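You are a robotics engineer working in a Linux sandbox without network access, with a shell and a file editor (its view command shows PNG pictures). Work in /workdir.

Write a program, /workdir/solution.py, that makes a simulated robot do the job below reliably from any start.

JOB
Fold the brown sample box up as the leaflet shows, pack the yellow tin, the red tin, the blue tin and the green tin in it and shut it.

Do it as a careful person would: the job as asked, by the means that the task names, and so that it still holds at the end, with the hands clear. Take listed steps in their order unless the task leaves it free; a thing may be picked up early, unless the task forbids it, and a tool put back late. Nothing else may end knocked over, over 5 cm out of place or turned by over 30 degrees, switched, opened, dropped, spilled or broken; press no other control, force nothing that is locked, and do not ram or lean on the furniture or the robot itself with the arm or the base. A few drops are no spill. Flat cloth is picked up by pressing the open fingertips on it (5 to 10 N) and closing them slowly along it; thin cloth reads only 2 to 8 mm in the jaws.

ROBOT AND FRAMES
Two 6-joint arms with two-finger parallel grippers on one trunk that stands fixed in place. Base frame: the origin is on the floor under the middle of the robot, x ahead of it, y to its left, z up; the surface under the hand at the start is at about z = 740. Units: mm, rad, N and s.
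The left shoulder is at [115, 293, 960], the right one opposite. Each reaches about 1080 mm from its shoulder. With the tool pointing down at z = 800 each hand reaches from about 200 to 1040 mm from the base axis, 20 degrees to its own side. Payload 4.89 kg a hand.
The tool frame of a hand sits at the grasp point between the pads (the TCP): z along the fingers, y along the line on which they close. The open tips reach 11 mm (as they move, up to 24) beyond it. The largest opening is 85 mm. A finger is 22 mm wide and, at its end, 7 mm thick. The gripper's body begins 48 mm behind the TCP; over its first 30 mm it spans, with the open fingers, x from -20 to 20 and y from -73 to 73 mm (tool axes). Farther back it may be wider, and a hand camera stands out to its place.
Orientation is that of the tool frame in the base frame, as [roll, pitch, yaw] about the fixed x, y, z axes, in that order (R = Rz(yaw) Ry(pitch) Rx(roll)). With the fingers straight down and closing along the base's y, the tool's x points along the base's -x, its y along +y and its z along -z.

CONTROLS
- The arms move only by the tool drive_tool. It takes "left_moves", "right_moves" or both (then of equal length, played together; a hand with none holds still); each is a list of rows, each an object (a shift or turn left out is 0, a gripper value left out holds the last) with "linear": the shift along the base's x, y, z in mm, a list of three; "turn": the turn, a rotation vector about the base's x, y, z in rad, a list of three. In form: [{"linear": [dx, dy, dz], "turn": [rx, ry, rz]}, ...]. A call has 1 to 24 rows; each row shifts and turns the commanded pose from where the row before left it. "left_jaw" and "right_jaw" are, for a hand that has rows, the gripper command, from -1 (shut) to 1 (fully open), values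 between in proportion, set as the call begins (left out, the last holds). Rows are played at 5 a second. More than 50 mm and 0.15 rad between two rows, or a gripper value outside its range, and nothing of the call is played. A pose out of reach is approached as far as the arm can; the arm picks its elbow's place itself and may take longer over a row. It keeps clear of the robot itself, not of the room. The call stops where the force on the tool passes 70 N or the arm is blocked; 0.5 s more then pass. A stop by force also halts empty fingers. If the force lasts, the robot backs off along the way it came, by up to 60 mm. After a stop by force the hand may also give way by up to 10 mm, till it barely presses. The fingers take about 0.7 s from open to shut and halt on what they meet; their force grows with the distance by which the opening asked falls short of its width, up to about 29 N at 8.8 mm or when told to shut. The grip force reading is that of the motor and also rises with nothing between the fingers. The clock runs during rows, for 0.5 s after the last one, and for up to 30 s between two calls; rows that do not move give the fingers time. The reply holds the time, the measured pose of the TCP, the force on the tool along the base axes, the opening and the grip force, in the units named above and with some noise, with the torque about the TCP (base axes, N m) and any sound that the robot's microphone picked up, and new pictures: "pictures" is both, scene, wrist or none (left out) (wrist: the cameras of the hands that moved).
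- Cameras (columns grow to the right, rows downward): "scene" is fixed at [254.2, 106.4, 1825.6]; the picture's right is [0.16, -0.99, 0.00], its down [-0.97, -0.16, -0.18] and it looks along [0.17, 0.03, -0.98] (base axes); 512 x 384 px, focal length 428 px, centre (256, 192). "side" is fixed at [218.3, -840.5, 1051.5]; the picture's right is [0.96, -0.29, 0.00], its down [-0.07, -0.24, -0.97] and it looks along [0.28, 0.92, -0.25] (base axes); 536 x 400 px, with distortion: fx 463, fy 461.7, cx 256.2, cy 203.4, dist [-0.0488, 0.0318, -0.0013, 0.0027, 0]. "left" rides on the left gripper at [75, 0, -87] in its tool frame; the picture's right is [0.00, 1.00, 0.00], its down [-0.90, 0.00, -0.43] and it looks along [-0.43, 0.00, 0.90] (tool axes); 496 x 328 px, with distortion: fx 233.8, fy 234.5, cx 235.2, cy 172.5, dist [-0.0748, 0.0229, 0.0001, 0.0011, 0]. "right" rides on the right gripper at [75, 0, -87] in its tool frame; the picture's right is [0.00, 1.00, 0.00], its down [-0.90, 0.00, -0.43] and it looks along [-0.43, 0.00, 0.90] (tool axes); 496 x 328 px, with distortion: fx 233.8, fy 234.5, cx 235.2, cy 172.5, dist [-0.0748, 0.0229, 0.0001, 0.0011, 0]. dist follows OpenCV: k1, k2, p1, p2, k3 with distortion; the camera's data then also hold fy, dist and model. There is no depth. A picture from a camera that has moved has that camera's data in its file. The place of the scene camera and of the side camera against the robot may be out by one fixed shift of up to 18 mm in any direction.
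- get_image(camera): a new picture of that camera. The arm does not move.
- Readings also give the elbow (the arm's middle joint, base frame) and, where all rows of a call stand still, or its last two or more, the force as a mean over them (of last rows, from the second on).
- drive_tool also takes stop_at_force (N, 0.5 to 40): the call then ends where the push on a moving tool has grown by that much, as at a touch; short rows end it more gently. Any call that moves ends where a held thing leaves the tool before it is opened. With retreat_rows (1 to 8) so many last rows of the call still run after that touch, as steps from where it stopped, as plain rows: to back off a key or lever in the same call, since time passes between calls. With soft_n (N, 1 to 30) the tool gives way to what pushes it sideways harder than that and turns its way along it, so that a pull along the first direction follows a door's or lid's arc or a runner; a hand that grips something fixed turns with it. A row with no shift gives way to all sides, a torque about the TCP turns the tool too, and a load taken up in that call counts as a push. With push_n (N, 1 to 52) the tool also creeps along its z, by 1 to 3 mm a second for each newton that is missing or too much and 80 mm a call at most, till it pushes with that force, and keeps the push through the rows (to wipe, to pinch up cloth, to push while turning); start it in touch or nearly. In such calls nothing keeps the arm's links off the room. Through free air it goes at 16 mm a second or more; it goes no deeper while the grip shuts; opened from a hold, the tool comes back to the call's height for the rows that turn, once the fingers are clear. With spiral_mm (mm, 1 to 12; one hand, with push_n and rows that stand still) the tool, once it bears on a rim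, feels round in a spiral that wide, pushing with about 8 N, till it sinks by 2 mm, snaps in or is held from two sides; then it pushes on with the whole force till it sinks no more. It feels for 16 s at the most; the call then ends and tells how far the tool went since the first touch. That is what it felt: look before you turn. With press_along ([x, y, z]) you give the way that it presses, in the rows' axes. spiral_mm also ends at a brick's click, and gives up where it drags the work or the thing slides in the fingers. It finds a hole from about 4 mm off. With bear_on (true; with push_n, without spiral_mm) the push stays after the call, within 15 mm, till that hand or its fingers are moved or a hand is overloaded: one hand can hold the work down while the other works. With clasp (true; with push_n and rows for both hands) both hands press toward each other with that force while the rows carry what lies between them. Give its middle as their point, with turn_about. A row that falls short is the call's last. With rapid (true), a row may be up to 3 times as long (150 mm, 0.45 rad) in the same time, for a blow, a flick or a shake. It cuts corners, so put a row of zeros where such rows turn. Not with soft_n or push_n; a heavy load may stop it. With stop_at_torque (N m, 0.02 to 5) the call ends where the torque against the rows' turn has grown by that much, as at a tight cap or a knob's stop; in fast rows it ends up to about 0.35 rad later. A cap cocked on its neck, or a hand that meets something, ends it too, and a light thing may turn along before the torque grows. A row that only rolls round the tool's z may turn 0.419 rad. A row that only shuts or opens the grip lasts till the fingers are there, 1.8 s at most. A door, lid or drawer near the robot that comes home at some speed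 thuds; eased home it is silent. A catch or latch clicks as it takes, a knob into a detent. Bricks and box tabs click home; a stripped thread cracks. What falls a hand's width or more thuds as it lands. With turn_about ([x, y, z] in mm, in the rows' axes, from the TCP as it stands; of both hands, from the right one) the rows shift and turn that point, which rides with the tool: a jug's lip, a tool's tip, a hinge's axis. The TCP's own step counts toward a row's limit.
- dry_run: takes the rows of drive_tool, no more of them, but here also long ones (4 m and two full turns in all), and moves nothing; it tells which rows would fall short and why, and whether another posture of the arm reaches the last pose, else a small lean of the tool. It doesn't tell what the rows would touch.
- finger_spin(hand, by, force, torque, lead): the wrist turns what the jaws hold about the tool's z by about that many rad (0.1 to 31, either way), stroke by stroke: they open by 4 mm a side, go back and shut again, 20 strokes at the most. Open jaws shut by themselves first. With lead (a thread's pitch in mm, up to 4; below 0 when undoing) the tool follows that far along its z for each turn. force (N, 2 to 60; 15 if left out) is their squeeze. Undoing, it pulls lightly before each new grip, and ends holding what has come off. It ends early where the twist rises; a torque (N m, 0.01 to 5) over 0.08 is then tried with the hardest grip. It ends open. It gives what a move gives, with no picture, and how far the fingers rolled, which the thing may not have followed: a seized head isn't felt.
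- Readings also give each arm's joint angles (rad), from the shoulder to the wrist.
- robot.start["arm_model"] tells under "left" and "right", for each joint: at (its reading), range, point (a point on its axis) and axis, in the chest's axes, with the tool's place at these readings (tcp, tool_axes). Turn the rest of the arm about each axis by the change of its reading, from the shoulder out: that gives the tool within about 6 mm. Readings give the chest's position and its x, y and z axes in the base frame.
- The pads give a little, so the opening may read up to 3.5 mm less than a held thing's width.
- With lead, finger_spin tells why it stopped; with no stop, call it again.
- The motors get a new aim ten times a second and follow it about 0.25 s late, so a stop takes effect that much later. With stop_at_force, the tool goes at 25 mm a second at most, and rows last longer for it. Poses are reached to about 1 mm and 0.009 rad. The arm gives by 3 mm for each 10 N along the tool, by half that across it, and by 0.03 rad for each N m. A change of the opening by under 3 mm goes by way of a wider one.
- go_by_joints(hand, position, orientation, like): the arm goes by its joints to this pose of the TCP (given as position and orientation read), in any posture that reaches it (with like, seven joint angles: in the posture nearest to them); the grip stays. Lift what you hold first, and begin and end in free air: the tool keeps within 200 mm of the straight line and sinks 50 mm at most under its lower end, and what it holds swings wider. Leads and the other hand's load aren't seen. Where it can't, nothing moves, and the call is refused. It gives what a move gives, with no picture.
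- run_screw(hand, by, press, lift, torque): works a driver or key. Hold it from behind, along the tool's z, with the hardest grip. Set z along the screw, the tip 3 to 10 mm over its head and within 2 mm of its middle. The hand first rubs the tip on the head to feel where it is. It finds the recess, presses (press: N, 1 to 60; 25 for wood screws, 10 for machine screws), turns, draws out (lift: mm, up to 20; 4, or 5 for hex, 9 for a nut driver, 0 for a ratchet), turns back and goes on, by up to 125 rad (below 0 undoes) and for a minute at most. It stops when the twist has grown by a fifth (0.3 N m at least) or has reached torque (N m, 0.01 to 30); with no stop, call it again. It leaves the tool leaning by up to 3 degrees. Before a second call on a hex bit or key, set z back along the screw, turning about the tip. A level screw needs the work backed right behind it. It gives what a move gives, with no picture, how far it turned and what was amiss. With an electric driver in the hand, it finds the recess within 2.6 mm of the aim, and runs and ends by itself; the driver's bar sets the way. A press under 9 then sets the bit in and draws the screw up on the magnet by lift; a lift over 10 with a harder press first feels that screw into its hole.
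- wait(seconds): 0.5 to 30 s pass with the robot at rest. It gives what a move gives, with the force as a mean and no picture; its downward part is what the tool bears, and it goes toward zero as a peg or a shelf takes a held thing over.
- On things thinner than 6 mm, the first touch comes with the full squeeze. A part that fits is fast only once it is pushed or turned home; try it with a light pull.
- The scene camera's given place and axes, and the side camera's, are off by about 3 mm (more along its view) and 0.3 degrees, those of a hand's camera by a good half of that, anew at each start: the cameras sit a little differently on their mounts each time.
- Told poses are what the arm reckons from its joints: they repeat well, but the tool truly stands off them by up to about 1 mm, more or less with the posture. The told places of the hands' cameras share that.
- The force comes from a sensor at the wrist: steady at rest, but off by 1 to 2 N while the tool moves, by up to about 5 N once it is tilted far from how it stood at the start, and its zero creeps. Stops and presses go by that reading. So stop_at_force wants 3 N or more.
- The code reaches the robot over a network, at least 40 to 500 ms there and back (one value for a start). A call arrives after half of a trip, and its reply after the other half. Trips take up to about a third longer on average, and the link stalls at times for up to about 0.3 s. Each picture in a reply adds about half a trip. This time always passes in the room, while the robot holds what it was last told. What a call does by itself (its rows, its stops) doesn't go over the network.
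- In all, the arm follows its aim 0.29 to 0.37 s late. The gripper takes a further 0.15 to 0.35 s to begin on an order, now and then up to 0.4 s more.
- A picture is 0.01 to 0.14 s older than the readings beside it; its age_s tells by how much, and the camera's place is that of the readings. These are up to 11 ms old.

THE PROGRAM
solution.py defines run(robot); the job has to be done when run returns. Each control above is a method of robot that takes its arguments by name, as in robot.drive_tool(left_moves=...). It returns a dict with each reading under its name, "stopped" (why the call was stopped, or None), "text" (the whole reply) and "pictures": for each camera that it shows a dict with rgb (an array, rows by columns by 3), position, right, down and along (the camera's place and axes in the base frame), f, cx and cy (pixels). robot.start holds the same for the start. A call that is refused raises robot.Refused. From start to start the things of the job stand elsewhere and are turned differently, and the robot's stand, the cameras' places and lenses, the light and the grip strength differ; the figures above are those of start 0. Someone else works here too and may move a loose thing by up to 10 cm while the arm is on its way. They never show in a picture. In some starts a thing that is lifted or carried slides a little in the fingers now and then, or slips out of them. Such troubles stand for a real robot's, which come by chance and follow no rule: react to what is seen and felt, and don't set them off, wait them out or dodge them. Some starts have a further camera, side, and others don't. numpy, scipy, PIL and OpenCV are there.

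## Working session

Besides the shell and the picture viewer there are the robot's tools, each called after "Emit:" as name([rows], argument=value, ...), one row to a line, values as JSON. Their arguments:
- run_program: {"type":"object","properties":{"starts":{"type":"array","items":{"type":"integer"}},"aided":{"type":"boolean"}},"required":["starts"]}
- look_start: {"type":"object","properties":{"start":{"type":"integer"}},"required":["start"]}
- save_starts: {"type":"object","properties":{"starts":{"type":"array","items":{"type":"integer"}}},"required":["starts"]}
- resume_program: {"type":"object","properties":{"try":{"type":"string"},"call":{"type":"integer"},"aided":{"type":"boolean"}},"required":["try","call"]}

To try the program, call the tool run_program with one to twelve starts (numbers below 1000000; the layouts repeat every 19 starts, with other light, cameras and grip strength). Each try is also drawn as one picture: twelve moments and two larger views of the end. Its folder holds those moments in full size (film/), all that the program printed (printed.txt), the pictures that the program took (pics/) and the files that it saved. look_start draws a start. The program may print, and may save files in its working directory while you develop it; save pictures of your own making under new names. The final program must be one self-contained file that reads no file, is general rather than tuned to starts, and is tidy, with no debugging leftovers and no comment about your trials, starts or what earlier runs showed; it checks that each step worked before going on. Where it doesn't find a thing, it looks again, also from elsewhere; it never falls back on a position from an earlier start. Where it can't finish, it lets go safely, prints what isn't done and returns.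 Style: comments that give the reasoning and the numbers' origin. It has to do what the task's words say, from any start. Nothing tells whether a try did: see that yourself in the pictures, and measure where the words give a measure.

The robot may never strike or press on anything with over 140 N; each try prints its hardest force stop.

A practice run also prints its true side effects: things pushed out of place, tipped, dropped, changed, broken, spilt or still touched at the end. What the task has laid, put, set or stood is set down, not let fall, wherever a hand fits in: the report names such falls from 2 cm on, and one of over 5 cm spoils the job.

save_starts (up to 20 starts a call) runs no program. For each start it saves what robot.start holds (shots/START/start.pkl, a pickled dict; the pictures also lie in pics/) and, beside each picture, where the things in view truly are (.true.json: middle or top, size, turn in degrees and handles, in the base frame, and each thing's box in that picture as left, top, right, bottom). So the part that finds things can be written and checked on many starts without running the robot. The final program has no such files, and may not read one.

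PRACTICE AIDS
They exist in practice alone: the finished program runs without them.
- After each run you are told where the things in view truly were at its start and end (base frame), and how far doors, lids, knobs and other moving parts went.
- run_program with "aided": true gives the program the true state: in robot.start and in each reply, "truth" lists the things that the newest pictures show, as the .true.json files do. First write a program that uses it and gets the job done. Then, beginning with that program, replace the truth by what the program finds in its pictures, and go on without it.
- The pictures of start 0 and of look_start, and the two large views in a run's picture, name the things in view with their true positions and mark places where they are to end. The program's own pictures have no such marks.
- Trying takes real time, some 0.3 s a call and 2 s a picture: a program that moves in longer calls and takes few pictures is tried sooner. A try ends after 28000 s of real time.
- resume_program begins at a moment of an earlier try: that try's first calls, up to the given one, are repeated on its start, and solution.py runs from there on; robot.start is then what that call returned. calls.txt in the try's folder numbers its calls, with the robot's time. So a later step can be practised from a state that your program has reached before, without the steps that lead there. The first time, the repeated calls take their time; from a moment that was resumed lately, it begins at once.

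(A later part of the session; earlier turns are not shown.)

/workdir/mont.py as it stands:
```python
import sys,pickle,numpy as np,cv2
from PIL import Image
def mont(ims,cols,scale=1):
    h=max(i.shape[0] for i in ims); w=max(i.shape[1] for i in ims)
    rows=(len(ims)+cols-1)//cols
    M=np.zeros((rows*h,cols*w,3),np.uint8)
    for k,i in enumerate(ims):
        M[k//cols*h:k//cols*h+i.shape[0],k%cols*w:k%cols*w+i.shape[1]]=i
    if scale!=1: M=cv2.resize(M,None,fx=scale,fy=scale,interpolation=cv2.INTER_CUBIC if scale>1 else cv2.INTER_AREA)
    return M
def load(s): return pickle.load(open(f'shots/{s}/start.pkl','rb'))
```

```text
truly, at the end (base frame, mm): brown sample box middle [467.0, -153.0, 741.0], turned -174.0 degrees; yellow tin middle [503.0, -178.0, 753.0], turned -168.0 degrees; brown sample box inside top [467.0, -155.0, 743.0], turned -174.0 degrees; red tin middle [439.0, -183.0, 753.0], turned -160.0 degrees; blue tin middle [498.0, -126.0, 753.0], turned -147.0 degrees; green tin middle [433.0, -132.0, 753.0], turned -136.0 degrees; sample tray middle [476.0, 159.0, 744.0], turned -102.0 degrees; brown sample box wall top middle [460.0, -87.0, 790.0], turned to 89.1 degrees (shut 90.0, open 0.0); brown sample box back wall middle [473.0, -223.0, 766.0], turned to 87.3 degrees (shut 90.0, open 0.0); brown sample box front wall middle [460.0, -84.0, 766.0], turned to 89.4 degrees (shut 90.0, open 0.0); brown sample box right back ear middle [413.0, -225.0, 766.0], turned to 89.4 degrees (shut 90.0, open 0.0); brown sample box left front ear middle [517.0, -82.0, 766.0], turned to 89.6 degrees (shut 90.0, open 0.0); brown sample box inner wall middle [461.0, -91.0, 766.0], turned to 90.1 degrees (shut 90.0, open 0.0); brown sample box lid flap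 middle [461.0, -96.0, 773.0], turned to 88.1 degrees (shut 90.0, open 0.0); brown sample box left back ear middle [532.0, -213.0, 766.0], turned to 89.4 degrees (shut 90.0, open 0.0); brown sample box right front ear middle [403.0, -93.0, 766.0], turned to 89.6 degrees (shut 90.0, open 0.0)
truly, parts that move: brown sample box left front ear turns from 90 (shut) to 0 (open) degrees: -0 at the start, -14.7 to 160.8 on the way, 89.6 at the end; brown sample box left side turns from 90 (shut) to 0 (open) degrees: -0 at the start, -0 to 141.6 on the way, 89.7 at the end; brown sample box front wall turns from 90 (shut) to 0 (open) degrees: -0 at the start, -0.1 to 90.6 on the way, 89.4 at the end; brown sample box wall top turns from 90 (shut) to 0 (open) degrees: -0 at the start, -0 to 98.5 on the way, 89.1 at the end; brown sample box left back ear turns from 90 (shut) to 0 (open) degrees: 0 at the start, -14.6 to 159 on the way, 89.4 at the end; brown sample box inner wall turns from 90 (shut) to 0 (open) degrees: -0 at the start, -0 to 109.2 on the way, 90.1 at the end; brown sample box back wall turns from 90 (shut) to 0 (open) degrees: -0 at the start, -0.8 to 90.5 on the way, 87.3 at the end; brown sample box left lid wing turns from 90 (shut) to 0 (open) degrees: 0 at the start, 0 to 172 on the way, 96.7 at the end
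The box is folded, packed and shut.

start 354: the program ran to its end; ended at 889 s after 389 calls; force stops 0; side effects: none; picture: runs/051_start354/film.png
truly, at the start (base frame, mm): brown sample box middle [352.0, -167.0, 741.0], turned 176.0 degrees; yellow tin middle [333.0, 205.0, 754.0], turned -150.0 degrees; brown sample box inside top [352.0, -169.0, 743.0], turned 176.0 degrees; red tin middle [396.0, 172.0, 754.0], turned -136.0 degrees; blue tin middle [438.0, 116.0, 754.0], turned -122.0 degrees; green tin middle [502.0, 84.0, 754.0], turned -108.0 degrees; sample box leaflet middle [710.0, -230.0, 873.0], turned -90.0 degrees; brown sample box left side middle [462.0, -174.0, 741.0], turned to -0.0 degrees (shut 90.0, open 0.0); brown sample box left front ear middle [468.0, -80.0, 741.0], turned to -0.0 degrees (shut 90.0, open 0.0); brown sample box left back ear middle [456.0, -267.0, 741.0], turned to 0.0 degrees (shut 90.0, open 0.0); brown sample box front wall middle [358.0, -74.0, 741.0], turned to -0.0 degrees (shut 90.0, open 0.0); brown sample box back wall middle [346.0, -260.0, 741.0], turned to -0.0 degrees (shut 90.0, open 0.0); brown sample box left lid wing middle [439.0, -357.0, 741.0], turned to 0.0 degrees (shut 90.0, open 0.0); brown sample box wall top middle [360.0, -47.0, 741.0], turned to -0.0 degrees (shut 90.0, open 0.0); brown sample box inner wall middle [361.0, -20.0, 741.0], turned to 0.0 degrees (shut 90.0, open 0.0); checked towel middle [726.0, 143.0, 760.0], its own corners [[769.0, 24.0, 741.0], [818.0, 79.0, 741.0], [619.0, 241.0, 743.0], [737.0, 135.0, 785.0]], 22% lying open
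truly, at the end (base frame, mm): brown sample box middle [423.0, -82.0, 741.0], turned -174.0 degrees; yellow tin middle [458.0, -107.0, 753.0], turned 164.0 degrees; brown sample box inside top [423.0, -84.0, 743.0], turned -174.0 degrees; red tin middle [394.0, -114.0, 753.0], turned 177.0 degrees; blue tin middle [452.0, -54.0, 753.0], turned -167.0 degrees; green tin middle [388.0, -62.0, 753.0], turned -147.0 degrees; sample tray middle [417.0, 144.0, 744.0], turned -130.0 degrees; brown sample box wall top middle [416.0, -17.0, 790.0], turned to 87.0 degrees (shut 90.0, open 0.0); brown sample box back wall middle [431.0, -152.0, 766.0], turned to 87.3 degrees (shut 90.0, open 0.0); brown sample box left front ear middle [472.0, -10.0, 765.0], turned to 89.6 degrees (shut 90.0, open 0.0); brown sample box left back ear middle [489.0, -141.0, 765.0], turned to 89.5 degrees (shut 90.0, open 0.0); brown sample box front wall middle [415.0, -13.0, 766.0], turned to 89.4 degrees (shut 90.0, open 0.0); brown sample box right back ear middle [371.0, -155.0, 766.0], turned to 89.4 degrees (shut 90.0, open 0.0); brown sample box inner wall middle [416.0, -20.0, 766.0], turned to 92.2 degrees (shut 90.0, open 0.0); brown sample box lid flap middle [416.0, -25.0, 773.0], turned to 87.9 degrees (shut 90.0, open 0.0); brown sample box right front ear middle [358.0, -23.0, 766.0], turned to 89.6 degrees (shut 90.0, open 0.0)
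truly, parts that move: brown sample box left side turns from 90 (shut) to 0 (open) degrees: -0 at the start, -0 to 140.2 on the way, 90.9 at the end; brown sample box left front ear turns from 90 (shut) to 0 (open) degrees: -0 at the start, -11.9 to 161 on the way, 89.6 at the end; brown sample box left back ear turns from 90 (shut) to 0 (open) degrees: 0 at the start, -11.8 to 158.2 on the way, 89.5 at the end; brown sample box front wall turns from 90 (shut) to 0 (open) degrees: -0 at the start, -0.1 to 90.6 on the way, 89.4 at the end; brown sample box back wall turns from 90 (shut) to 0 (open) degrees: -0 at the start, -0.8 to 90.7 on the way, 87.3 at the end; brown sample box left lid wing turns from 90 (shut) to 0 (open) degrees: 0 at the start, 0 to 172 on the way, 97.5 at the end; brown sample box wall top turns from 90 (shut) to 0 (open) degrees: -0 at the start, -0 to 98.5 on the way, 87 at the end; brown sample box inner wall turns from 90 (shut) to 0 (open) degrees: 0 at the start, 0 to 109.2 on the way, 92.2 at the end
The box is folded, packed and shut.

start 356: the program ran to its end; ended at 840 s after 392 calls; force stops 0; side effects: none; picture: runs/051_start356/film.png
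truly, at the start (base frame, mm): brown sample box middle [391.0, -167.0, 741.0], turned 159.0 degrees; yellow tin middle [462.0, 201.0, 754.0], turned 73.0 degrees; brown sample box inside top [391.0, -168.0, 743.0], turned 159.0 degrees; red tin middle [394.0, 182.0, 754.0], turned 87.0 degrees; blue tin middle [324.0, 194.0, 754.0], turned 101.0 degrees; green tin middle [256.0, 175.0, 754.0], turned 115.0 degrees; sample box leaflet middle [703.0, -215.0, 873.0], turned -92.0 degrees; brown sample box left front ear middle [528.0, -117.0, 741.0], turned to -0.0 degrees (shut 90.0, open 0.0); brown sample box left side middle [495.0, -206.0, 741.0], turned to 0.0 degrees (shut 90.0, open 0.0); brown sample box front wall middle [425.0, -79.0, 741.0], turned to -0.0 degrees (shut 90.0, open 0.0); brown sample box wall top middle [434.0, -54.0, 741.0], turned to -0.0 degrees (shut 90.0, open 0.0); brown sample box inner wall middle [444.0, -29.0, 741.0], turned to 0.0 degrees (shut 90.0, open 0.0); brown sample box left back ear middle [462.0, -293.0, 741.0], turned to 0.0 degrees (shut 90.0, open 0.0); brown sample box back wall middle [358.0, -254.0, 741.0], turned to -0.0 degrees (shut 90.0, open 0.0); brown sample box right front ear middle [322.0, -39.0, 741.0], turned to -0.0 degrees (shut 90.0, open 0.0); checked towel middle [676.0, 143.0, 760.0], its own corners [[719.0, 24.0, 741.0], [768.0, 79.0, 741.0], [569.0, 241.0, 743.0], [687.0, 135.0, 785.0]], 22% lying open
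truly, at the end (base frame, mm): brown sample box middle [405.0, -60.0, 741.0], turned -174.0 degrees; yellow tin middle [441.0, -85.0, 753.0], turned 17.0 degrees; brown sample box inside top [406.0, -62.0, 743.0], turned -174.0 degrees; red tin middle [377.0, -91.0, 753.0], turned 38.0 degrees; blue tin middle [435.0, -33.0, 753.0], turned 58.0 degrees; green tin middle [372.0, -39.0, 753.0], turned 83.0 degrees; sample tray middle [359.0, 188.0, 744.0], turned 93.0 degrees; brown sample box left front ear middle [455.0, 11.0, 765.0], turned to 89.6 degrees (shut 90.0, open 0.0); brown sample box wall top middle [398.0, 5.0, 789.0], turned to 94.8 degrees (shut 90.0, open 0.0); checked towel middle [676.0, 143.0, 760.0], its own corners [[719.0, 24.0, 741.0], [768.0, 79.0, 741.0], [569.0, 241.0, 743.0], [687.0, 135.0, 785.0]], 22% lying open; brown sample box back wall middle [413.0, -130.0, 766.0], turned to 87.3 degrees (shut 90.0, open 0.0); brown sample box left back ear middle [472.0, -119.0, 765.0], turned to 89.4 degrees (shut 90.0, open 0.0); sample box leaflet middle [703.0, -215.0, 873.0], turned -92.0 degrees; brown sample box front wall middle [398.0, 9.0, 766.0], turned to 89.4 degrees (shut 90.0, open 0.0); brown sample box lid flap middle [399.0, -3.0, 773.0], turned to 88.0 degrees (shut 90.0, open 0.0); brown sample box inner wall middle [399.0, 2.0, 765.0], turned to 84.3 degrees (shut 90.0, open 0.0)
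truly, parts that move: brown sample box left front ear turns from 90 (shut) to 0 (open) degrees: -0 at the start, -17.9 to 160.3 on the way, 89.6 at the end; brown sample box left side turns from 90 (shut) to 0 (open) degrees: 0 at the start, 0 to 142.5 on the way, 90.4 at the end; brown sample box front wall turns from 90 (shut) to 0 (open) degrees: -0 at the start, -0.1 to 90.8 on the way, 89.4 at the end; brown sample box wall top turns from 90 (shut) to 0 (open) degrees: -0 at the start, -0 to 97.7 on the way, 94.8 at the end; brown sample box inner wall turns from 90 (shut) to 0 (open) degrees: 0 at the start, 0 to 109 on the way, 84.3 at the end; brown sample box left back ear turns from 90 (shut) to 0 (open) degrees: 0 at the start, -17.9 to 158.1 on the way, 89.4 at the end; brown sample box back wall turns from 90 (shut) to 0 (open) degrees: -0 at the start, -0.9 to 90.5 on the way, 87.3 at the end; brown sample box right front ear turns from 90 (shut) to 0 (open) degrees: -0 at the start, -14.2 to 160.4 on the way, 89.6 at the end
The box is folded, packed and shut.

start 321: the program ran to its end; ended at 830 s after 319 calls; force stops 0; side effects: none; picture: runs/051_start321/film.png
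truly, at the start (base frame, mm): brown sample box middle [489.0, -264.0, 741.0], turned 164.0 degrees; yellow tin middle [610.0, 207.0, 754.0], turned 67.0 degrees; brown sample box inside top [488.0, -265.0, 743.0], turned 164.0 degrees; red tin middle [540.0, 195.0, 754.0], turned 81.0 degrees; blue tin middle [472.0, 216.0, 754.0], turned 95.0 degrees; green tin middle [402.0, 204.0, 754.0], turned 109.0 degrees; sample tray middle [506.0, 206.0, 744.0], turned 87.0 degrees; brown sample box left front ear middle [621.0, -204.0, 741.0], turned to -0.0 degrees (shut 90.0, open 0.0); brown sample box front wall middle [515.0, -174.0, 741.0], turned to -0.0 degrees (shut 90.0, open 0.0); brown sample box wall top middle [523.0, -148.0, 741.0], turned to -0.0 degrees (shut 90.0, open 0.0); brown sample box inner wall middle [530.0, -122.0, 741.0], turned to -0.0 degrees (shut 90.0, open 0.0); brown sample box left side middle [595.0, -295.0, 741.0], turned to -0.0 degrees (shut 90.0, open 0.0); brown sample box right front ear middle [409.0, -142.0, 741.0], turned to -0.0 degrees (shut 90.0, open 0.0); brown sample box right side middle [383.0, -233.0, 741.0], turned to 0.0 degrees (shut 90.0, open 0.0); brown sample box left back ear middle [569.0, -384.0, 741.0], turned to 0.0 degrees (shut 90.0, open 0.0); brown sample box back wall middle [463.0, -353.0, 741.0], turned to -0.0 degrees (shut 90.0, open 0.0)
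truly, at the end (base frame, mm): brown sample box middle [529.0, -142.0, 786.0], turned -173.0 degrees; yellow tin middle [610.0, 207.0, 754.0], turned 67.0 degrees; brown sample box inside top [529.0, -144.0, 786.0], turned -173.0 degrees; red tin middle [540.0, 195.0, 754.0], turned 81.0 degrees; blue tin middle [472.0, 216.0, 754.0], turned 95.0 degrees; green tin middle [402.0, 204.0, 754.0], turned 109.0 degrees; brown sample box right lid wing middle [470.0, -318.0, 759.0], turned to 98.6 degrees (shut 90.0, open 0.0); brown sample box lid flap middle [557.0, -379.0, 759.0], turned to 59.9 degrees (shut 90.0, open 0.0); sample tray middle [506.0, 206.0, 744.0], turned 87.0 degrees; brown sample box lid middle [548.0, -306.0, 742.0], turned to 0.0 degrees (shut 90.0, open 0.0); brown sample box right back ear middle [477.0, -214.0, 762.0], turned to 89.8 degrees (shut 90.0, open 0.0); brown sample box left lid wing middle [627.0, -299.0, 759.0], turned to 98.7 degrees (shut 90.0, open 0.0); brown sample box right side middle [444.0, -167.0, 804.0], turned to 89.1 degrees (shut 90.0, open 0.0); brown sample box front wall middle [524.0, -104.0, 849.0], turned to 89.4 degrees (shut 90.0, open 0.0); brown sample box back wall middle [538.0, -218.0, 741.0], turned to 39.8 degrees (shut 90.0, open 0.0); brown sample box right front ear middle [467.0, -114.0, 847.0], turned to 89.6 degrees (shut 90.0, open 0.0)
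truly, parts that move: brown sample box left front ear turns from 90 (shut) to 0 (open) degrees: -0 at the start, -11.8 to 160.7 on the way, 89.6 at the end; brown sample box front wall turns from 90 (shut) to 0 (open) degrees: -0 at the start, -0.1 to 90.6 on the way, 89.4 at the end; brown sample box wall top turns from 90 (shut) to 0 (open) degrees: -0 at the start, -0 to 98.4 on the way, 87.7 at the end; brown sample box inner wall turns from 90 (shut) to 0 (open) degrees: -0 at the start, -0 to 107.3 on the way, 91.4 at the end; brown sample box left side turns from 90 (shut) to 0 (open) degrees: -0 at the start, -0 to 140.2 on the way, 90.6 at the end; brown sample box right front ear turns from 90 (shut) to 0 (open) degrees: -0 at the start, -12.5 to 160.3 on the way, 89.6 at the end; brown sample box right side turns from 90 (shut) to 0 (open) degrees: 0 at the start, 0 to 140.5 on the way, 89.1 at the end; brown sample box left back ear turns from 90 (shut) to 0 (open) degrees: 0 at the start, -11.8 to 158.7 on the way, 89.7 at the end
Trying to set the tray down: out of reach
Trying to set the tray down: out of reach
Trying to set the tray down: out of reach
Trying to set the tray down: out of reach
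Not done: set the tray down; pack the yellow tin; pack the red tin; pack the blue tin; pack the green tin; shut the lid.

start 372: the program ran to its end; ended at 976 s after 395 calls; force stops 0; side effects: none; picture: runs/051_start372/film.png
truly, at the start (base frame, mm): brown sample box middle [557.0, -168.0, 741.0], turned -176.0 degrees; yellow tin middle [402.0, 32.0, 754.0], turned -21.0 degrees; brown sample box inside top [557.0, -169.0, 743.0], turned -176.0 degrees; red tin middle [386.0, 101.0, 754.0], turned -7.0 degrees; blue tin middle [403.0, 170.0, 754.0], turned 7.0 degrees; green tin middle [388.0, 239.0, 754.0], turned 21.0 degrees; brown sample box left lid wing middle [669.0, -345.0, 741.0], turned to 0.0 degrees (shut 90.0, open 0.0); brown sample box left back ear middle [673.0, -253.0, 741.0], turned to 0.0 degrees (shut 90.0, open 0.0); sample box leaflet middle [903.0, -196.0, 873.0], turned -89.0 degrees; brown sample box lid middle [569.0, -348.0, 741.0], turned to 0.0 degrees (shut 90.0, open 0.0); brown sample box back wall middle [563.0, -261.0, 741.0], turned to -0.0 degrees (shut 90.0, open 0.0); checked towel middle [826.0, 193.0, 760.0], its own corners [[869.0, 74.0, 741.0], [918.0, 129.0, 741.0], [719.0, 292.0, 743.0], [837.0, 185.0, 785.0]], 22% lying open; brown sample box left side middle [667.0, -160.0, 741.0], turned to 0.0 degrees (shut 90.0, open 0.0); brown sample box lid flap middle [575.0, -432.0, 741.0], turned to 0.0 degrees (shut 90.0, open 0.0); yellow t-shirt middle [811.0, -530.0, 775.0], its own corners (two of the hem, then the upper outer ends) [[892.0, -534.0, 742.0], [816.0, -553.0, 741.0], [795.0, -431.0, 741.0], [872.0, -603.0, 743.0]], the middle of its top edge [720.0, -477.0, 742.0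], 17% lying open; brown sample box right lid wing middle [469.0, -358.0, 741.0], turned to 0.0 degrees (shut 90.0, open 0.0)
truly, at the end (base frame, mm): brown sample box middle [543.0, -107.0, 741.0], turned -173.0 degrees; yellow tin middle [576.0, -132.0, 753.0], turned -56.0 degrees; brown sample box inside top [543.0, -109.0, 743.0], turned -173.0 degrees; red tin middle [513.0, -139.0, 753.0], turned -46.0 degrees; blue tin middle [571.0, -81.0, 753.0], turned -40.0 degrees; green tin middle [506.0, -88.0, 753.0], turned -34.0 degrees; sample tray middle [395.0, 135.0, 744.0], turned -1.0 degrees; brown sample box right back ear middle [491.0, -179.0, 766.0], turned to 89.4 degrees (shut 90.0, open 0.0); brown sample box wall top middle [535.0, -41.0, 790.0], turned to 87.2 degrees (shut 90.0, open 0.0); brown sample box back wall middle [551.0, -177.0, 766.0], turned to 87.3 degrees (shut 90.0, open 0.0); brown sample box front wall middle [535.0, -38.0, 766.0], turned to 89.4 degrees (shut 90.0, open 0.0); brown sample box right front ear middle [478.0, -48.0, 766.0], turned to 89.6 degrees (shut 90.0, open 0.0); brown sample box inner wall middle [536.0, -45.0, 766.0], turned to 92.0 degrees (shut 90.0, open 0.0); brown sample box lid flap middle [536.0, -50.0, 774.0], turned to 88.3 degrees (shut 90.0, open 0.0); brown sample box left front ear middle [592.0, -35.0, 765.0], turned to 89.6 degrees (shut 90.0, open 0.0); brown sample box left back ear middle [609.0, -166.0, 765.0], turned to 89.4 degrees (shut 90.0, open 0.0)
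truly, parts that move: brown sample box left lid wing turns from 90 (shut) to 0 (open) degrees: 0 at the start, 0 to 172 on the way, 98 at the end; brown sample box left back ear turns from 90 (shut) to 0 (open) degrees: 0 at the start, -12.6 to 158.8 on the way, 89.4 at the end; brown sample box lid turns from 90 (shut) to 0 (open) degrees: 0 at the start, -0.6 to 91.1 on the way, 91.1 at the end; brown sample box back wall turns from 90 (shut) to 0 (open) degrees: -0 at the start, -0.7 to 90.5 on the way, 87.3 at the end; brown sample box left side turns from 90 (shut) to 0 (open) degrees: 0 at the start, 0 to 140.6 on the way, 90.2 at the end; brown sample box lid flap turns from 90 (shut) to 0 (open) degrees: 0 at the start, 0 to 112.7 on the way, 88.3 at the end; brown sample box right lid wing turns from 90 (shut) to 0 (open) degrees: 0 at the start, 0 to 172 on the way, 97.6 at the end; brown sample box right back ear turns from 90 (shut) to 0 (open) degrees: 0 at the start, -11.7 to 158.8 on the way, 89.4 at the end
Trying to fold the flap in: the edge slipped off the fingers
The box is folded, packed and shut.

start 323: the program ran to its end; ended at 906 s after 392 calls; force stops 0; side effects: none; picture: runs/051_start323/film.png
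truly, at the start (base frame, mm): brown sample box middle [468.0, -100.0, 741.0], turned 173.0 degrees; yellow tin middle [343.0, 262.0, 754.0], turned -122.0 degrees; brown sample box inside top [468.0, -101.0, 743.0], turned 173.0 degrees; red tin middle [413.0, 264.0, 754.0], turned -108.0 degrees; blue tin middle [478.0, 234.0, 754.0], turned -94.0 degrees; green tin middle [548.0, 235.0, 754.0], turned -80.0 degrees; sample box leaflet middle [805.0, -105.0, 873.0], turned -83.0 degrees; brown sample box left front ear middle [590.0, -19.0, 741.0], turned to -0.0 degrees (shut 90.0, open 0.0); brown sample box left side middle [578.0, -113.0, 741.0], turned to 0.0 degrees (shut 90.0, open 0.0); brown sample box left back ear middle [566.0, -205.0, 741.0], turned to 0.0 degrees (shut 90.0, open 0.0); brown sample box front wall middle [480.0, -7.0, 741.0], turned to -0.0 degrees (shut 90.0, open 0.0); brown sample box wall top middle [483.0, 20.0, 741.0], turned to -0.0 degrees (shut 90.0, open 0.0); brown sample box inner wall middle [487.0, 47.0, 741.0], turned to 0.0 degrees (shut 90.0, open 0.0); brown sample box back wall middle [457.0, -192.0, 741.0], turned to -0.0 degrees (shut 90.0, open 0.0); brown sample box left lid wing middle [544.0, -295.0, 741.0], turned to 0.0 degrees (shut 90.0, open 0.0); checked towel middle [726.0, 243.0, 760.0], its own corners [[769.0, 124.0, 741.0], [818.0, 179.0, 741.0], [619.0, 341.0, 743.0], [737.0, 235.0, 785.0]], 22% lying open
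truly, at the end (base frame, mm): brown sample box middle [461.0, -87.0, 741.0], turned -174.0 degrees; yellow tin middle [496.0, -112.0, 753.0], turned -177.0 degrees; brown sample box inside top [461.0, -89.0, 743.0], turned -174.0 degrees; red tin middle [431.0, -118.0, 753.0], turned -174.0 degrees; blue tin middle [491.0, -62.0, 753.0], turned -149.0 degrees; green tin middle [426.0, -67.0, 753.0], turned -146.0 degrees; sample tray middle [446.0, 249.0, 744.0], turned -102.0 degrees; brown sample box wall top middle [454.0, -22.0, 790.0], turned to 88.4 degrees (shut 90.0, open 0.0); brown sample box back wall middle [468.0, -157.0, 766.0], turned to 87.3 degrees (shut 90.0, open 0.0); brown sample box right back ear middle [408.0, -159.0, 766.0], turned to 89.4 degrees (shut 90.0, open 0.0); brown sample box front wall middle [454.0, -18.0, 766.0], turned to 89.4 degrees (shut 90.0, open 0.0); brown sample box left front ear middle [511.0, -16.0, 765.0], turned to 89.6 degrees (shut 90.0, open 0.0); brown sample box inner wall middle [455.0, -25.0, 766.0], turned to 90.7 degrees (shut 90.0, open 0.0); brown sample box lid flap middle [455.0, -30.0, 773.0], turned to 88.0 degrees (shut 90.0, open 0.0); brown sample box left back ear middle [527.0, -147.0, 765.0], turned to 89.4 degrees (shut 90.0, open 0.0); yellow t-shirt middle [711.0, -480.0, 775.0], its own corners (two of the hem, then the upper outer ends) [[792.0, -485.0, 742.0], [716.0, -503.0, 741.0], [695.0, -382.0, 741.0], [772.0, -553.0, 743.0]], the middle of its top edge [619.0, -427.0, 742.0], 17% lying open
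truly, parts that move: brown sample box left front ear turns from 90 (shut) to 0 (open) degrees: -0 at the start, -14.2 to 161 on the way, 89.6 at the end; brown sample box left side turns from 90 (shut) to 0 (open) degrees: 0 at the start, 0 to 141.3 on the way, 90.1 at the end; brown sample box left back ear turns from 90 (shut) to 0 (open) degrees: 0 at the start, -14.1 to 157.9 on the way, 89.4 at the end; brown sample box front wall turns from 90 (shut) to 0 (open) degrees: -0 at the start, -0.1 to 90.6 on the way, 89.4 at the end; brown sample box wall top turns from 90 (shut) to 0 (open) degrees: -0 at the start, -0 to 98.8 on the way, 88.4 at the end; brown sample box inner wall turns from 90 (shut) to 0 (open) degrees: 0 at the start, 0 to 108.8 on the way, 90.7 at the end; brown sample box back wall turns from 90 (shut) to 0 (open) degrees: -0 at the start, -0.7 to 90.7 on the way, 87.3 at the end; brown sample box left lid wing turns from 90 (shut) to 0 (open) degrees: 0 at the start, 0 to 172 on the way, 97.9 at the end
Trying to pack the red tin: the left hand does not hold the red tin: its jaws read 0.0 mm
The box is folded, packed and shut.

start 381: the program ran to its end; ended at 962 s after 446 calls; force stops 1, the hardest at 70 N; side effects: none; picture: runs/051_start381/film.png
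truly, at the start (base frame, mm): brown sample box middle [547.0, -184.0, 741.0], turned 149.0 degrees; yellow tin middle [632.0, 115.0, 754.0], turned 82.0 degrees; brown sample box inside top [547.0, -186.0, 743.0], turned 149.0 degrees; red tin middle [567.0, 85.0, 754.0], turned 96.0 degrees; blue tin middle [496.0, 87.0, 754.0], turned 110.0 degrees; green tin middle [432.0, 58.0, 754.0], turned 124.0 degrees; brown sample box left back ear middle [595.0, -320.0, 741.0], turned to 0.0 degrees (shut 90.0, open 0.0); brown sample box left side middle [643.0, -240.0, 741.0], turned to 0.0 degrees (shut 90.0, open 0.0); brown sample box left lid wing middle [540.0, -394.0, 741.0], turned to 0.0 degrees (shut 90.0, open 0.0); sample box leaflet middle [865.0, -209.0, 873.0], turned -94.0 degrees; brown sample box back wall middle [500.0, -264.0, 741.0], turned to -0.0 degrees (shut 90.0, open 0.0); brown sample box left front ear middle [691.0, -158.0, 741.0], turned to -0.0 degrees (shut 90.0, open 0.0); brown sample box lid middle [455.0, -340.0, 741.0], turned to 0.0 degrees (shut 90.0, open 0.0); yellow t-shirt middle [761.0, -580.0, 775.0], its own corners (two of the hem, then the upper outer ends) [[842.0, -585.0, 742.0], [766.0, -603.0, 741.0], [745.0, -482.0, 741.0], [822.0, -653.0, 743.0]], the middle of its top edge [669.0, -527.0, 742.0], 17% lying open; brown sample box front wall middle [595.0, -104.0, 741.0], turned to -0.0 degrees (shut 90.0, open 0.0); brown sample box lid flap middle [413.0, -412.0, 741.0], turned to 0.0 degrees (shut 90.0, open 0.0)
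truly, at the end (base frame, mm): brown sample box middle [485.0, -143.0, 741.0], turned -174.0 degrees; yellow tin middle [519.0, -168.0, 753.0], turned 26.0 degrees; brown sample box inside top [485.0, -145.0, 743.0], turned -174.0 degrees; red tin middle [457.0, -174.0, 753.0], turned 45.0 degrees; blue tin middle [515.0, -116.0, 753.0], turned 62.0 degrees; green tin middle [451.0, -123.0, 753.0], turned 69.0 degrees; sample tray middle [532.0, 86.0, 744.0], turned 102.0 degrees; brown sample box wall top middle [478.0, -77.0, 789.0], turned to 91.6 degrees (shut 90.0, open 0.0); brown sample box back wall middle [492.0, -213.0, 766.0], turned to 87.4 degrees (shut 90.0, open 0.0); brown sample box right back ear middle [432.0, -215.0, 766.0], turned to 89.4 degrees (shut 90.0, open 0.0); brown sample box front wall middle [478.0, -74.0, 766.0], turned to 89.4 degrees (shut 90.0, open 0.0); brown sample box left front ear middle [535.0, -72.0, 765.0], turned to 89.6 degrees (shut 90.0, open 0.0); brown sample box inner wall middle [478.0, -81.0, 766.0], turned to 87.5 degrees (shut 90.0, open 0.0); brown sample box lid flap middle [479.0, -86.0, 770.0], turned to 87.1 degrees (shut 90.0, open 0.0); brown sample box right front ear middle [421.0, -83.0, 766.0], turned to 89.6 degrees (shut 90.0, open 0.0); brown sample box left back ear middle [550.0, -203.0, 765.0], turned to 89.4 degrees (shut 90.0, open 0.0)
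truly, parts that move: brown sample box left back ear turns from 90 (shut) to 0 (open) degrees: 0 at the start, -9.3 to 158.4 on the way, 89.4 at the end; brown sample box left side turns from 90 (shut) to 0 (open) degrees: 0 at the start, 0 to 139 on the way, 90.2 at the end; brown sample box left lid wing turns from 90 (shut) to 0 (open) degrees: 0 at the start, 0 to 172 on the way, 96.9 at the end; brown sample box back wall turns from 90 (shut) to 0 (open) degrees: -0 at the start, -0.7 to 90.5 on the way, 87.4 at the end; brown sample box left front ear turns from 90 (shut) to 0 (open) degrees: -0 at the start, -9.3 to 160.6 on the way, 89.6 at the end; brown sample box lid turns from 90 (shut) to 0 (open) degrees: 0 at the start, -1.1 to 92.5 on the way, 92.5 at the end; brown sample box front wall turns from 90 (shut) to 0 (open) degrees: -0 at the start, -0.1 to 91.7 on the way, 89.4 at the end; brown sample box lid flap turns from 90 (shut) to 0 (open) degrees: 0 at the start, 0 to 111.7 on the way, 87.1 at the end
Trying to crease the wall top: out of reach
Letting go: stopped in row 4 (right hand): the force on the tool passed its limit at 70 N (the readings are from after the stop); the commanded pose is now the measured one
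Trying to crease the wall top: out of reach
Letting go: out of reach
Trying to crease the wall top: out of reach
Letting go: out of reach
Trying to roll the inner wall over: the left hand does not hold the doubled front wall: its jaws read 35.6 mm
The box is folded, packed and shut.

start 303: the program ran to its end; ended at 828 s after 386 calls; force stops 0; side effects: none; picture: runs/051_start303/film.png
truly, at the start (base frame, mm): brown sample box middle [437.0, -200.0, 741.0], turned 177.0 degrees; yellow tin middle [410.0, 114.0, 754.0], turned -115.0 degrees; brown sample box inside top [437.0, -201.0, 743.0], turned 177.0 degrees; red tin middle [480.0, 124.0, 754.0], turned -101.0 degrees; blue tin middle [548.0, 101.0, 754.0], turned -87.0 degrees; green tin middle [618.0, 111.0, 754.0], turned -73.0 degrees; brown sample box left side middle [547.0, -206.0, 741.0], turned to 0.0 degrees (shut 90.0, open 0.0); brown sample box left front ear middle [553.0, -112.0, 741.0], turned to -0.0 degrees (shut 90.0, open 0.0); brown sample box front wall middle [442.0, -107.0, 741.0], turned to -0.0 degrees (shut 90.0, open 0.0); brown sample box left back ear middle [541.0, -299.0, 741.0], turned to 0.0 degrees (shut 90.0, open 0.0); brown sample box wall top middle [444.0, -79.0, 741.0], turned to -0.0 degrees (shut 90.0, open 0.0); brown sample box inner wall middle [446.0, -52.0, 741.0], turned to 0.0 degrees (shut 90.0, open 0.0); brown sample box back wall middle [431.0, -293.0, 741.0], turned to -0.0 degrees (shut 90.0, open 0.0); sample tray middle [514.0, 112.0, 744.0], turned -95.0 degrees; sample box leaflet middle [808.0, -231.0, 873.0], turned -90.0 degrees; brown sample box right side middle [326.0, -193.0, 741.0], turned to 0.0 degrees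 (shut 90.0, open 0.0)
truly, at the end (base frame, mm): brown sample box middle [476.0, -143.0, 741.0], turned -175.0 degrees; yellow tin middle [513.0, -166.0, 753.0], turned -161.0 degrees; brown sample box inside top [476.0, -145.0, 743.0], turned -175.0 degrees; red tin middle [448.0, -174.0, 753.0], turned -151.0 degrees; blue tin middle [508.0, -116.0, 753.0], turned -139.0 degrees; green tin middle [443.0, -122.0, 753.0], turned -130.0 degrees; sample tray middle [514.0, 112.0, 744.0], turned -95.0 degrees; brown sample box wall top middle [471.0, -77.0, 790.0], turned to 87.1 degrees (shut 90.0, open 0.0); brown sample box back wall middle [482.0, -213.0, 766.0], turned to 87.3 degrees (shut 90.0, open 0.0); brown sample box right back ear middle [422.0, -214.0, 766.0], turned to 89.4 degrees (shut 90.0, open 0.0); brown sample box front wall middle [470.0, -74.0, 766.0], turned to 89.4 degrees (shut 90.0, open 0.0); brown sample box left front ear middle [527.0, -73.0, 765.0], turned to 89.6 degrees (shut 90.0, open 0.0); brown sample box inner wall middle [471.0, -81.0, 766.0], turned to 92.1 degrees (shut 90.0, open 0.0); brown sample box lid flap middle [471.0, -86.0, 772.0], turned to 87.7 degrees (shut 90.0, open 0.0); brown sample box left back ear middle [541.0, -204.0, 765.0], turned to 89.5 degrees (shut 90.0, open 0.0); brown sample box right front ear middle [413.0, -82.0, 766.0], turned to 89.6 degrees (shut 90.0, open 0.0)
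truly, parts that move: brown sample box left side turns from 90 (shut) to 0 (open) degrees: 0 at the start, 0 to 140.5 on the way, 90.8 at the end; brown sample box left front ear turns from 90 (shut) to 0 (open) degrees: -0 at the start, -12.6 to 160.9 on the way, 89.6 at the end; brown sample box front wall turns from 90 (shut) to 0 (open) degrees: -0 at the start, -0.1 to 90.6 on the way, 89.4 at the end; brown sample box left back ear turns from 90 (shut) to 0 (open) degrees: 0 at the start, -12.6 to 158.4 on the way, 89.5 at the end; brown sample box wall top turns from 90 (shut) to 0 (open) degrees: -0 at the start, -0 to 98.5 on the way, 87.1 at the end; brown sample box inner wall turns from 90 (shut) to 0 (open) degrees: 0 at the start, 0 to 109.5 on the way, 92.1 at the end; brown sample box back wall turns from 90 (shut) to 0 (open) degrees: -0 at the start, -0.9 to 90.7 on the way, 87.3 at the end; brown sample box right side turns from 90 (shut) to 0 (open) degrees: 0 at the start, 0 to 142.4 on the way, 89.3 at the end
The box is folded, packed and shut.

start 306: the program ran to its end; ended at 846 s after 389 calls; force stops 0; side effects: none; picture: runs/051_start306/film.png
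truly, at the start (base frame, mm): brown sample box middle [352.0, -148.0, 741.0], turned -34.0 degrees; yellow tin middle [527.0, 253.0, 754.0], turned 67.0 degrees; brown sample box inside top [353.0, -146.0, 743.0], turned -34.0 degrees; red tin middle [457.0, 240.0, 754.0], turned 81.0 degrees; blue tin middle [389.0, 260.0, 754.0], turned 95.0 degrees; green tin middle [319.0, 248.0, 754.0], turned 109.0 degrees; sample box leaflet middle [690.0, -124.0, 873.0], turned -89.0 degrees; brown sample box right back ear middle [495.0, -133.0, 741.0], turned to 0.0 degrees (shut 90.0, open 0.0); brown sample box right lid wing middle [538.0, -51.0, 741.0], turned to 0.0 degrees (shut 90.0, open 0.0); brown sample box right side middle [443.0, -210.0, 741.0], turned to 0.0 degrees (shut 90.0, open 0.0); brown sample box lid middle [453.0, 3.0, 741.0], turned to 0.0 degrees (shut 90.0, open 0.0); brown sample box back wall middle [404.0, -70.0, 741.0], turned to -0.0 degrees (shut 90.0, open 0.0); brown sample box lid flap middle [500.0, 72.0, 741.0], turned to 0.0 degrees (shut 90.0, open 0.0); checked towel middle [676.0, 243.0, 760.0], its own corners [[719.0, 124.0, 741.0], [768.0, 179.0, 741.0], [569.0, 341.0, 743.0], [687.0, 235.0, 785.0]], 22% lying open; brown sample box right front ear middle [390.0, -288.0, 741.0], turned to -0.0 degrees (shut 90.0, open 0.0); brown sample box left lid wing middle [372.0, 61.0, 741.0], turned to 0.0 degrees (shut 90.0, open 0.0)
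truly, at the end (base frame, mm): brown sample box middle [392.0, -46.0, 741.0], turned -174.0 degrees; yellow tin middle [425.0, -73.0, 753.0], turned 3.0 degrees; brown sample box inside top [392.0, -48.0, 743.0], turned -174.0 degrees; red tin middle [361.0, -80.0, 753.0], turned 16.0 degrees; blue tin middle [420.0, -20.0, 753.0], turned 37.0 degrees; green tin middle [356.0, -29.0, 753.0], turned 59.0 degrees; sample tray middle [423.0, 250.0, 744.0], turned 87.0 degrees; checked towel middle [676.0, 243.0, 760.0], its own corners [[719.0, 124.0, 741.0], [768.0, 179.0, 741.0], [569.0, 341.0, 743.0], [687.0, 235.0, 785.0]], 22% lying open; yellow t-shirt middle [661.0, -480.0, 775.0], its own corners (two of the hem, then the upper outer ends) [[742.0, -485.0, 742.0], [666.0, -503.0, 741.0], [645.0, -382.0, 741.0], [722.0, -553.0, 743.0]], the middle of its top edge [569.0, -427.0, 742.0], 17% lying open; brown sample box left front ear middle [442.0, 25.0, 766.0], turned to 89.6 degrees (shut 90.0, open 0.0); brown sample box back wall middle [399.0, -116.0, 766.0], turned to 87.3 degrees (shut 90.0, open 0.0); brown sample box wall top middle [385.0, 19.0, 790.0], turned to 86.2 degrees (shut 90.0, open 0.0); brown sample box left back ear middle [458.0, -105.0, 766.0], turned to 89.4 degrees (shut 90.0, open 0.0); brown sample box front wall middle [384.0, 23.0, 766.0], turned to 89.4 degrees (shut 90.0, open 0.0); brown sample box inner wall middle [385.0, 16.0, 766.0], turned to 93.0 degrees (shut 90.0, open 0.0); brown sample box lid flap middle [386.0, 11.0, 773.0], turned to 88.2 degrees (shut 90.0, open 0.0)
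truly, parts that move: brown sample box right back ear turns from 90 (shut) to 0 (open) degrees: 0 at the start, -13.4 to 158.7 on the way, 89.4 at the end; brown sample box right lid wing turns from 90 (shut) to 0 (open) degrees: 0 at the start, 0 to 172 on the way, 96.7 at the end; brown sample box right side turns from 90 (shut) to 0 (open) degrees: 0 at the start, 0 to 141 on the way, 89.1 at the end; brown sample box lid turns from 90 (shut) to 0 (open) degrees: 0 at the start, -0.6 to 91.2 on the way, 91.2 at the end; brown sample box back wall turns from 90 (shut) to 0 (open) degrees: -0 at the start, -1.1 to 90.7 on the way, 87.3 at the end; brown sample box lid flap turns from 90 (shut) to 0 (open) degrees: 0 at the start, 0 to 113.7 on the way, 88.2 at the end; brown sample box right front ear turns from 90 (shut) to 0 (open) degrees: -0 at the start, -13.4 to 160.6 on the way, 89.6 at the end; brown sample box left lid wing turns from 90 (shut) to 0 (open) degrees: 0 at the start, 0 to 172 on the way, 96.9 at the end
The box is folded, packed and shut.

start 319: the program ran to its end; ended at 817 s after 388 calls; force stops 0; side effects: none; picture: runs/051_start319/film.png
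truly, at the start (base frame, mm): brown sample box middle [391.0, -80.0, 741.0], turned -151.0 degrees; yellow tin middle [251.0, 251.0, 754.0], turned -109.0 degrees; brown sample box inside top [392.0, -82.0, 743.0], turned -151.0 degrees; red tin middle [319.0, 269.0, 754.0], turned -95.0 degrees; blue tin middle [389.0, 254.0, 754.0], turned -81.0 degrees; green tin middle [457.0, 271.0, 754.0], turned -67.0 degrees; sample box leaflet middle [761.0, -119.0, 873.0], turned -102.0 degrees; brown sample box left back ear middle [533.0, -109.0, 741.0], turned to 0.0 degrees (shut 90.0, open 0.0); brown sample box left lid wing middle [567.0, -194.0, 741.0], turned to 0.0 degrees (shut 90.0, open 0.0); brown sample box left side middle [488.0, -27.0, 741.0], turned to 0.0 degrees (shut 90.0, open 0.0); brown sample box back wall middle [436.0, -162.0, 741.0], turned to -0.0 degrees (shut 90.0, open 0.0); brown sample box lid middle [478.0, -240.0, 741.0], turned to -0.0 degrees (shut 90.0, open 0.0); brown sample box left front ear middle [443.0, 56.0, 741.0], turned to -0.0 degrees (shut 90.0, open 0.0); brown sample box lid flap middle [518.0, -313.0, 741.0], turned to 0.0 degrees (shut 90.0, open 0.0); brown sample box front wall middle [347.0, 2.0, 741.0], turned to -0.0 degrees (shut 90.0, open 0.0); brown sample box right back ear middle [339.0, -215.0, 741.0], turned to 0.0 degrees (shut 90.0, open 0.0)
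truly, at the end (base frame, mm): brown sample box middle [406.0, -64.0, 741.0], turned -174.0 degrees; yellow tin middle [441.0, -90.0, 753.0], turned -151.0 degrees; brown sample box inside top [406.0, -66.0, 743.0], turned -174.0 degrees; red tin middle [377.0, -96.0, 753.0], turned -149.0 degrees; blue tin middle [436.0, -39.0, 753.0], turned -138.0 degrees; green tin middle [371.0, -45.0, 753.0], turned -130.0 degrees; sample tray middle [354.0, 261.0, 744.0], turned -89.0 degrees; yellow t-shirt middle [661.0, -480.0, 775.0], its own corners (two of the hem, then the upper outer ends) [[742.0, -485.0, 742.0], [666.0, -503.0, 741.0], [645.0, -382.0, 741.0], [722.0, -553.0, 743.0]], the middle of its top edge [569.0, -427.0, 742.0], 17% lying open; checked towel middle [676.0, 243.0, 760.0], its own corners [[719.0, 124.0, 741.0], [768.0, 179.0, 741.0], [569.0, 341.0, 743.0], [687.0, 235.0, 785.0]], 22% lying open; brown sample box left front ear middle [456.0, 8.0, 765.0], turned to 89.6 degrees (shut 90.0, open 0.0); brown sample box wall top middle [399.0, 2.0, 790.0], turned to 87.2 degrees (shut 90.0, open 0.0); brown sample box back wall middle [414.0, -134.0, 766.0], turned to 87.3 degrees (shut 90.0, open 0.0); brown sample box left back ear middle [472.0, -123.0, 765.0], turned to 89.4 degrees (shut 90.0, open 0.0); brown sample box front wall middle [399.0, 5.0, 766.0], turned to 89.4 degrees (shut 90.0, open 0.0); brown sample box inner wall middle [400.0, -2.0, 766.0], turned to 92.0 degrees (shut 90.0, open 0.0); brown sample box lid flap middle [400.0, -7.0, 772.0], turned to 87.8 degrees (shut 90.0, open 0.0)
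truly, parts that move: brown sample box left back ear turns from 90 (shut) to 0 (open) degrees: 0 at the start, -11.7 to 158.2 on the way, 89.4 at the end; brown sample box left lid wing turns from 90 (shut) to 0 (open) degrees: 0 at the start, 0 to 172 on the way, 96.7 at the end; brown sample box left side turns from 90 (shut) to 0 (open) degrees: 0 at the start, 0 to 140.2 on the way, 90 at the end; brown sample box back wall turns from 90 (shut) to 0 (open) degrees: -0 at the start, -0.6 to 90.8 on the way, 87.3 at the end; brown sample box lid turns from 90 (shut) to 0 (open) degrees: -0 at the start, -0.9 to 91.6 on the way, 91.6 at the end; brown sample box left front ear turns from 90 (shut) to 0 (open) degrees: -0 at the start, -11.8 to 160 on the way, 89.6 at the end; brown sample box lid flap turns from 90 (shut) to 0 (open) degrees: 0 at the start, 0 to 111.5 on the way, 87.8 at the end; brown sample box front wall turns from 90 (shut) to 0 (open) degrees: -0 at the start, -0.1 to 90.7 on the way, 89.4 at the end
The box is folded, packed and shut.
```

```bash
cd /workdir && cp solution.py final_run51.py && tail -32 runs/051_start329/calls.txt | tr '\n' ';'; echo; tail -32 runs/051_start321/calls.txt | tr '\n' ';'; echo; ls runs/051_start329/film; cat mock.py | head -120; ls *.py
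```

```text
284 640.0 s get_image;285 642.0 s drive_tool;286 643.5 s drive_tool;287 649.2 s drive_tool;288 650.7 s drive_tool;289 654.2 s drive_tool;290 654.3 s get_image;291 658.5 s drive_tool;292 659.4 s drive_tool;293 660.3 s drive_tool;294 664.1 s drive_tool;295 665.6 s drive_tool;296 669.1 s drive_tool;297 669.2 s get_image;298 673.3 s drive_tool;299 674.2 s drive_tool;300 675.1 s drive_tool;301 678.9 s drive_tool;302 680.4 s drive_tool;303 684.0 s drive_tool;304 684.0 s get_image;305 688.1 s drive_tool;306 689.0 s drive_tool;307 689.9 s drive_tool;308 693.7 s drive_tool;309 695.2 s drive_tool;310 698.8 s drive_tool;311 698.9 s get_image;312 703.0 s drive_tool;313 703.9 s drive_tool;314 704.8 s drive_tool;315 708.6 s drive_tool;
288 748.8 s get_image;289 751.1 s drive_tool;290 752.9 s drive_tool;291 759.8 s drive_tool;292 761.6 s drive_tool;293 765.6 s drive_tool;294 765.9 s get_image;295 770.8 s drive_tool;296 772.2 s drive_tool;297 773.5 s drive_tool;298 777.6 s drive_tool;299 779.5 s drive_tool;300 783.4 s drive_tool;301 783.8 s get_image;302 788.3 s drive_tool;303 789.6 s drive_tool;304 790.9 s drive_tool;305 795.1 s drive_tool;306 796.9 s drive_tool;307 800.8 s drive_tool;308 801.2 s get_image;309 805.8 s drive_tool;310 807.1 s drive_tool;311 808.4 s drive_tool;312 812.7 s drive_tool;313 814.6 s drive_tool;314 818.5 s drive_tool;315 818.9 s get_image;316 823.3 s drive_tool;317 824.6 s drive_tool;318 825.8 s drive_tool;319 829.9 s drive_tool;
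00_0s.png
01_30s.png
02_64s.png
03_92s.png
04_118s.png
05_171s.png
06_216s.png
07_305s.png
08_381s.png
09_475s.png
10_651s.png
11_709s.png
# kinematic smoke test: no physics, vision stubbed; checks rows, reach ring and joint 6
import sys,os,inspect
from mont import load
import tv
from kin import Kin,clearance
os.makedirs('/tmp/mk',exist_ok=True)
src=''.join(open('/workdir/sol/'+f).read() for f in sorted(os.listdir('/workdir/sol')) if f[0] in'abcde')
exec(compile(src,'solution.py','exec'))
class R:
    class Refused(Exception): pass
    def __init__(s,st): s.start=st; s.r=dict(st); s.t=0; s.n=0; s.pics=0; s.worst={}; s.q6={}; s.name=''; s.K={n:Kin(st,n) for n in('left','right')}; s.near={}; [k.ik(np.array(st[n+'_position']),k.R0) for n,k in s.K.items()]
    def drive_tool(s,**k):
        r=s.r=dict(s.r); r['stopped']=None; s.n+=1; fn=[f.function for f in inspect.stack(0)]; r['text']='click' if 'latch_tabs' in fn and 'touch' in fn or s.job.clicks==1 else ''
        for h in s.job.hands:
            rows=k.get(h.name+'_moves')
            if not rows: continue
            assert 1<=len(rows)<=24 and -1<=k[h.name+'_jaw']<=1
            p=np.array(r[h.name+'_position'],float); M=Rotation.from_euler('xyz',r[h.name+'_orientation'])
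            for row in rows:
                assert np.linalg.norm(row['linear'])<=50 and np.linalg.norm(row['turn'])<=.15,row
                p=p+row['linear']; M=Rotation.from_rotvec(row['turn'])*M
                if 'stop_at_force' in k and p[2]<740+tip_reach(h.width)+.5: break
                A=M.as_matrix(); w=p-236*A[:,2]; m=h.reach(w)
                ac=np.cross(-UP,A[:,2]); ln=ac/max(np.linalg.norm(ac),1e-9)*np.arccos(np.clip(-A[2,2],-1,1)); yaw=heading((Rotation.from_rotvec(-ln).as_matrix()@A@DOWN)[:,0])
                q=s.q6[h.name]=wrap(yaw-h.mid_yaw(w),s.q6.get(h.name,0))
                K=s.K[h.name]; K.ik(p,A); s.cnt=getattr(s,'cnt',0)+1
                if K.err>3 or (K.q<K.rng[:,0]).any() or (K.q>K.rng[:,1]).any(): s.worst[(s.name,h.name[0],'ik')]=(round(K.err),[int(i) for i in np.where((K.q<K.rng[:,0])|(K.q>K.rng[:,1]))[0]])
                if ('left_moves' in k)!=('right_moves' in k) and (s.cnt%2 or row is rows[-1]):
                    c=clearance(s.K['left'],s.K['right'])
                    if c[0]<s.near.get(s.name,(NEAR,))[0]: s.near[s.name]=(round(c[0]),c[1],c[2],fn[3] if fn[2] in('move','travel','shift') else fn[2])
                if m<-28: key=(s.name,h.name[0],'r'); s.worst[key]=max(s.worst.get(key,0),round(-m)); 
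                if abs(q)>171: s.worst[(s.name,h.name[0],'q6')]=round(q)
            r[h.name+'_position']=p.tolist(); r[h.name+'_orientation']=M.as_euler('xyz').tolist()
            w=(k[h.name+'_jaw']+1)*42.5
            r[h.name+'_width']=w if w>0 else 40 if 'pack_tin' in fn else 9.5 if s.job.folds['inner wall']>50 and 'fold_ear' not in fn else 3
            if 'bear_on' in k: r[h.name+'_still pressing with']=30
        s.t+=len(rows or k['left_moves'])*.2+.9
        if 'stop_at_force' in k: r['stopped']='the force changed by as much'
        return r
    def wait(s,seconds): s.t+=seconds; return s.r
    def get_image(s,camera): s.pics+=1; return s.start
NEAR=float(os.environ.get('NEAR',25))
def main(n):
    st=load(n); T=tv.truth(n); b=T['brown sample box']; r=R(st); job=Job(r); r.job=job
    true=Frame(*b['centre'][:2],b['yaw']+180)
    def survey():
        job.box=true; job.search_=None
        job.mat=Mat([Picture(st['pictures'][c],c) for c in('scene','left','right')],true,card_shape({})); job.first=max((1,-1),key=job.ease_of_side)
    job.survey=survey; job.look=lambda *a:(job.picture('left'),0)[1]; job.picture=lambda c:r.get_image(c)
    job.tins_in=lambda *a:{c:job.box.out([*sl,0]) if c in job.packed else np.array([*T[c+' tin']['centre'][:2],740]) for c,sl in zip(TIN_HUES,SLOTS)}
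    job.set_tin_down=lambda *a:None; job.tin_miss=lambda *a:np.zeros(2)
    Flap.push=lambda s:12; Hand.force=lambda s:np.array([5,5,5.]); o=''
    for name,step in job.steps():
        r.name=name.replace('fold the ',''); step()
        if 'room' in name: S=FRONT_STAGE if 'front' in name else BACK_STAGE; o+=' -> (%.0f %.0f %.0f) m%.0f'%(job.box.x,job.box.y,job.box.angle,S.margin(job,job.box.origin[:2],job.box.angle))
        if name=='find the blank': o='%d (%.0f %.0f %.0f) first %d'%(n,true.x,true.y,true.angle,job.first)
    print(o,'t%.0f calls %d pics %d'%(r.t,r.n,r.pics),r.worst,r.near)
for n in map(int,sys.argv[1:] or range(19)): main(n)
an.py
e1.py
e2.py
e3.py
e4.py
e5.py
ed.py
extra_back.py
extra_carry.py
extra_lid.py
extra_lid2.py
extra_watch.py
final_run45.py
final_run51.py
geo.py
kin.py
lib0.py
lib1.py
lst.py
mock.py
mont.py
p1.py
p2.py
p3.py
p4.py
show.py
solution.py
st.py
tbright.py
tc.py
tcam.py
tcol.py
tcol2.py
tdark.py
tdark2.py
tk.py
tk2.py
tk3.py
tl.py
tl2.py
tl3.py
tl4.py
tl5.py
tl6.py
tlid.py
tlid2.py
tset.py
tt.py
tt2.py
tt3.py
tt4.py
tv.py
tv2.py
tv3.py
tv4.py
```

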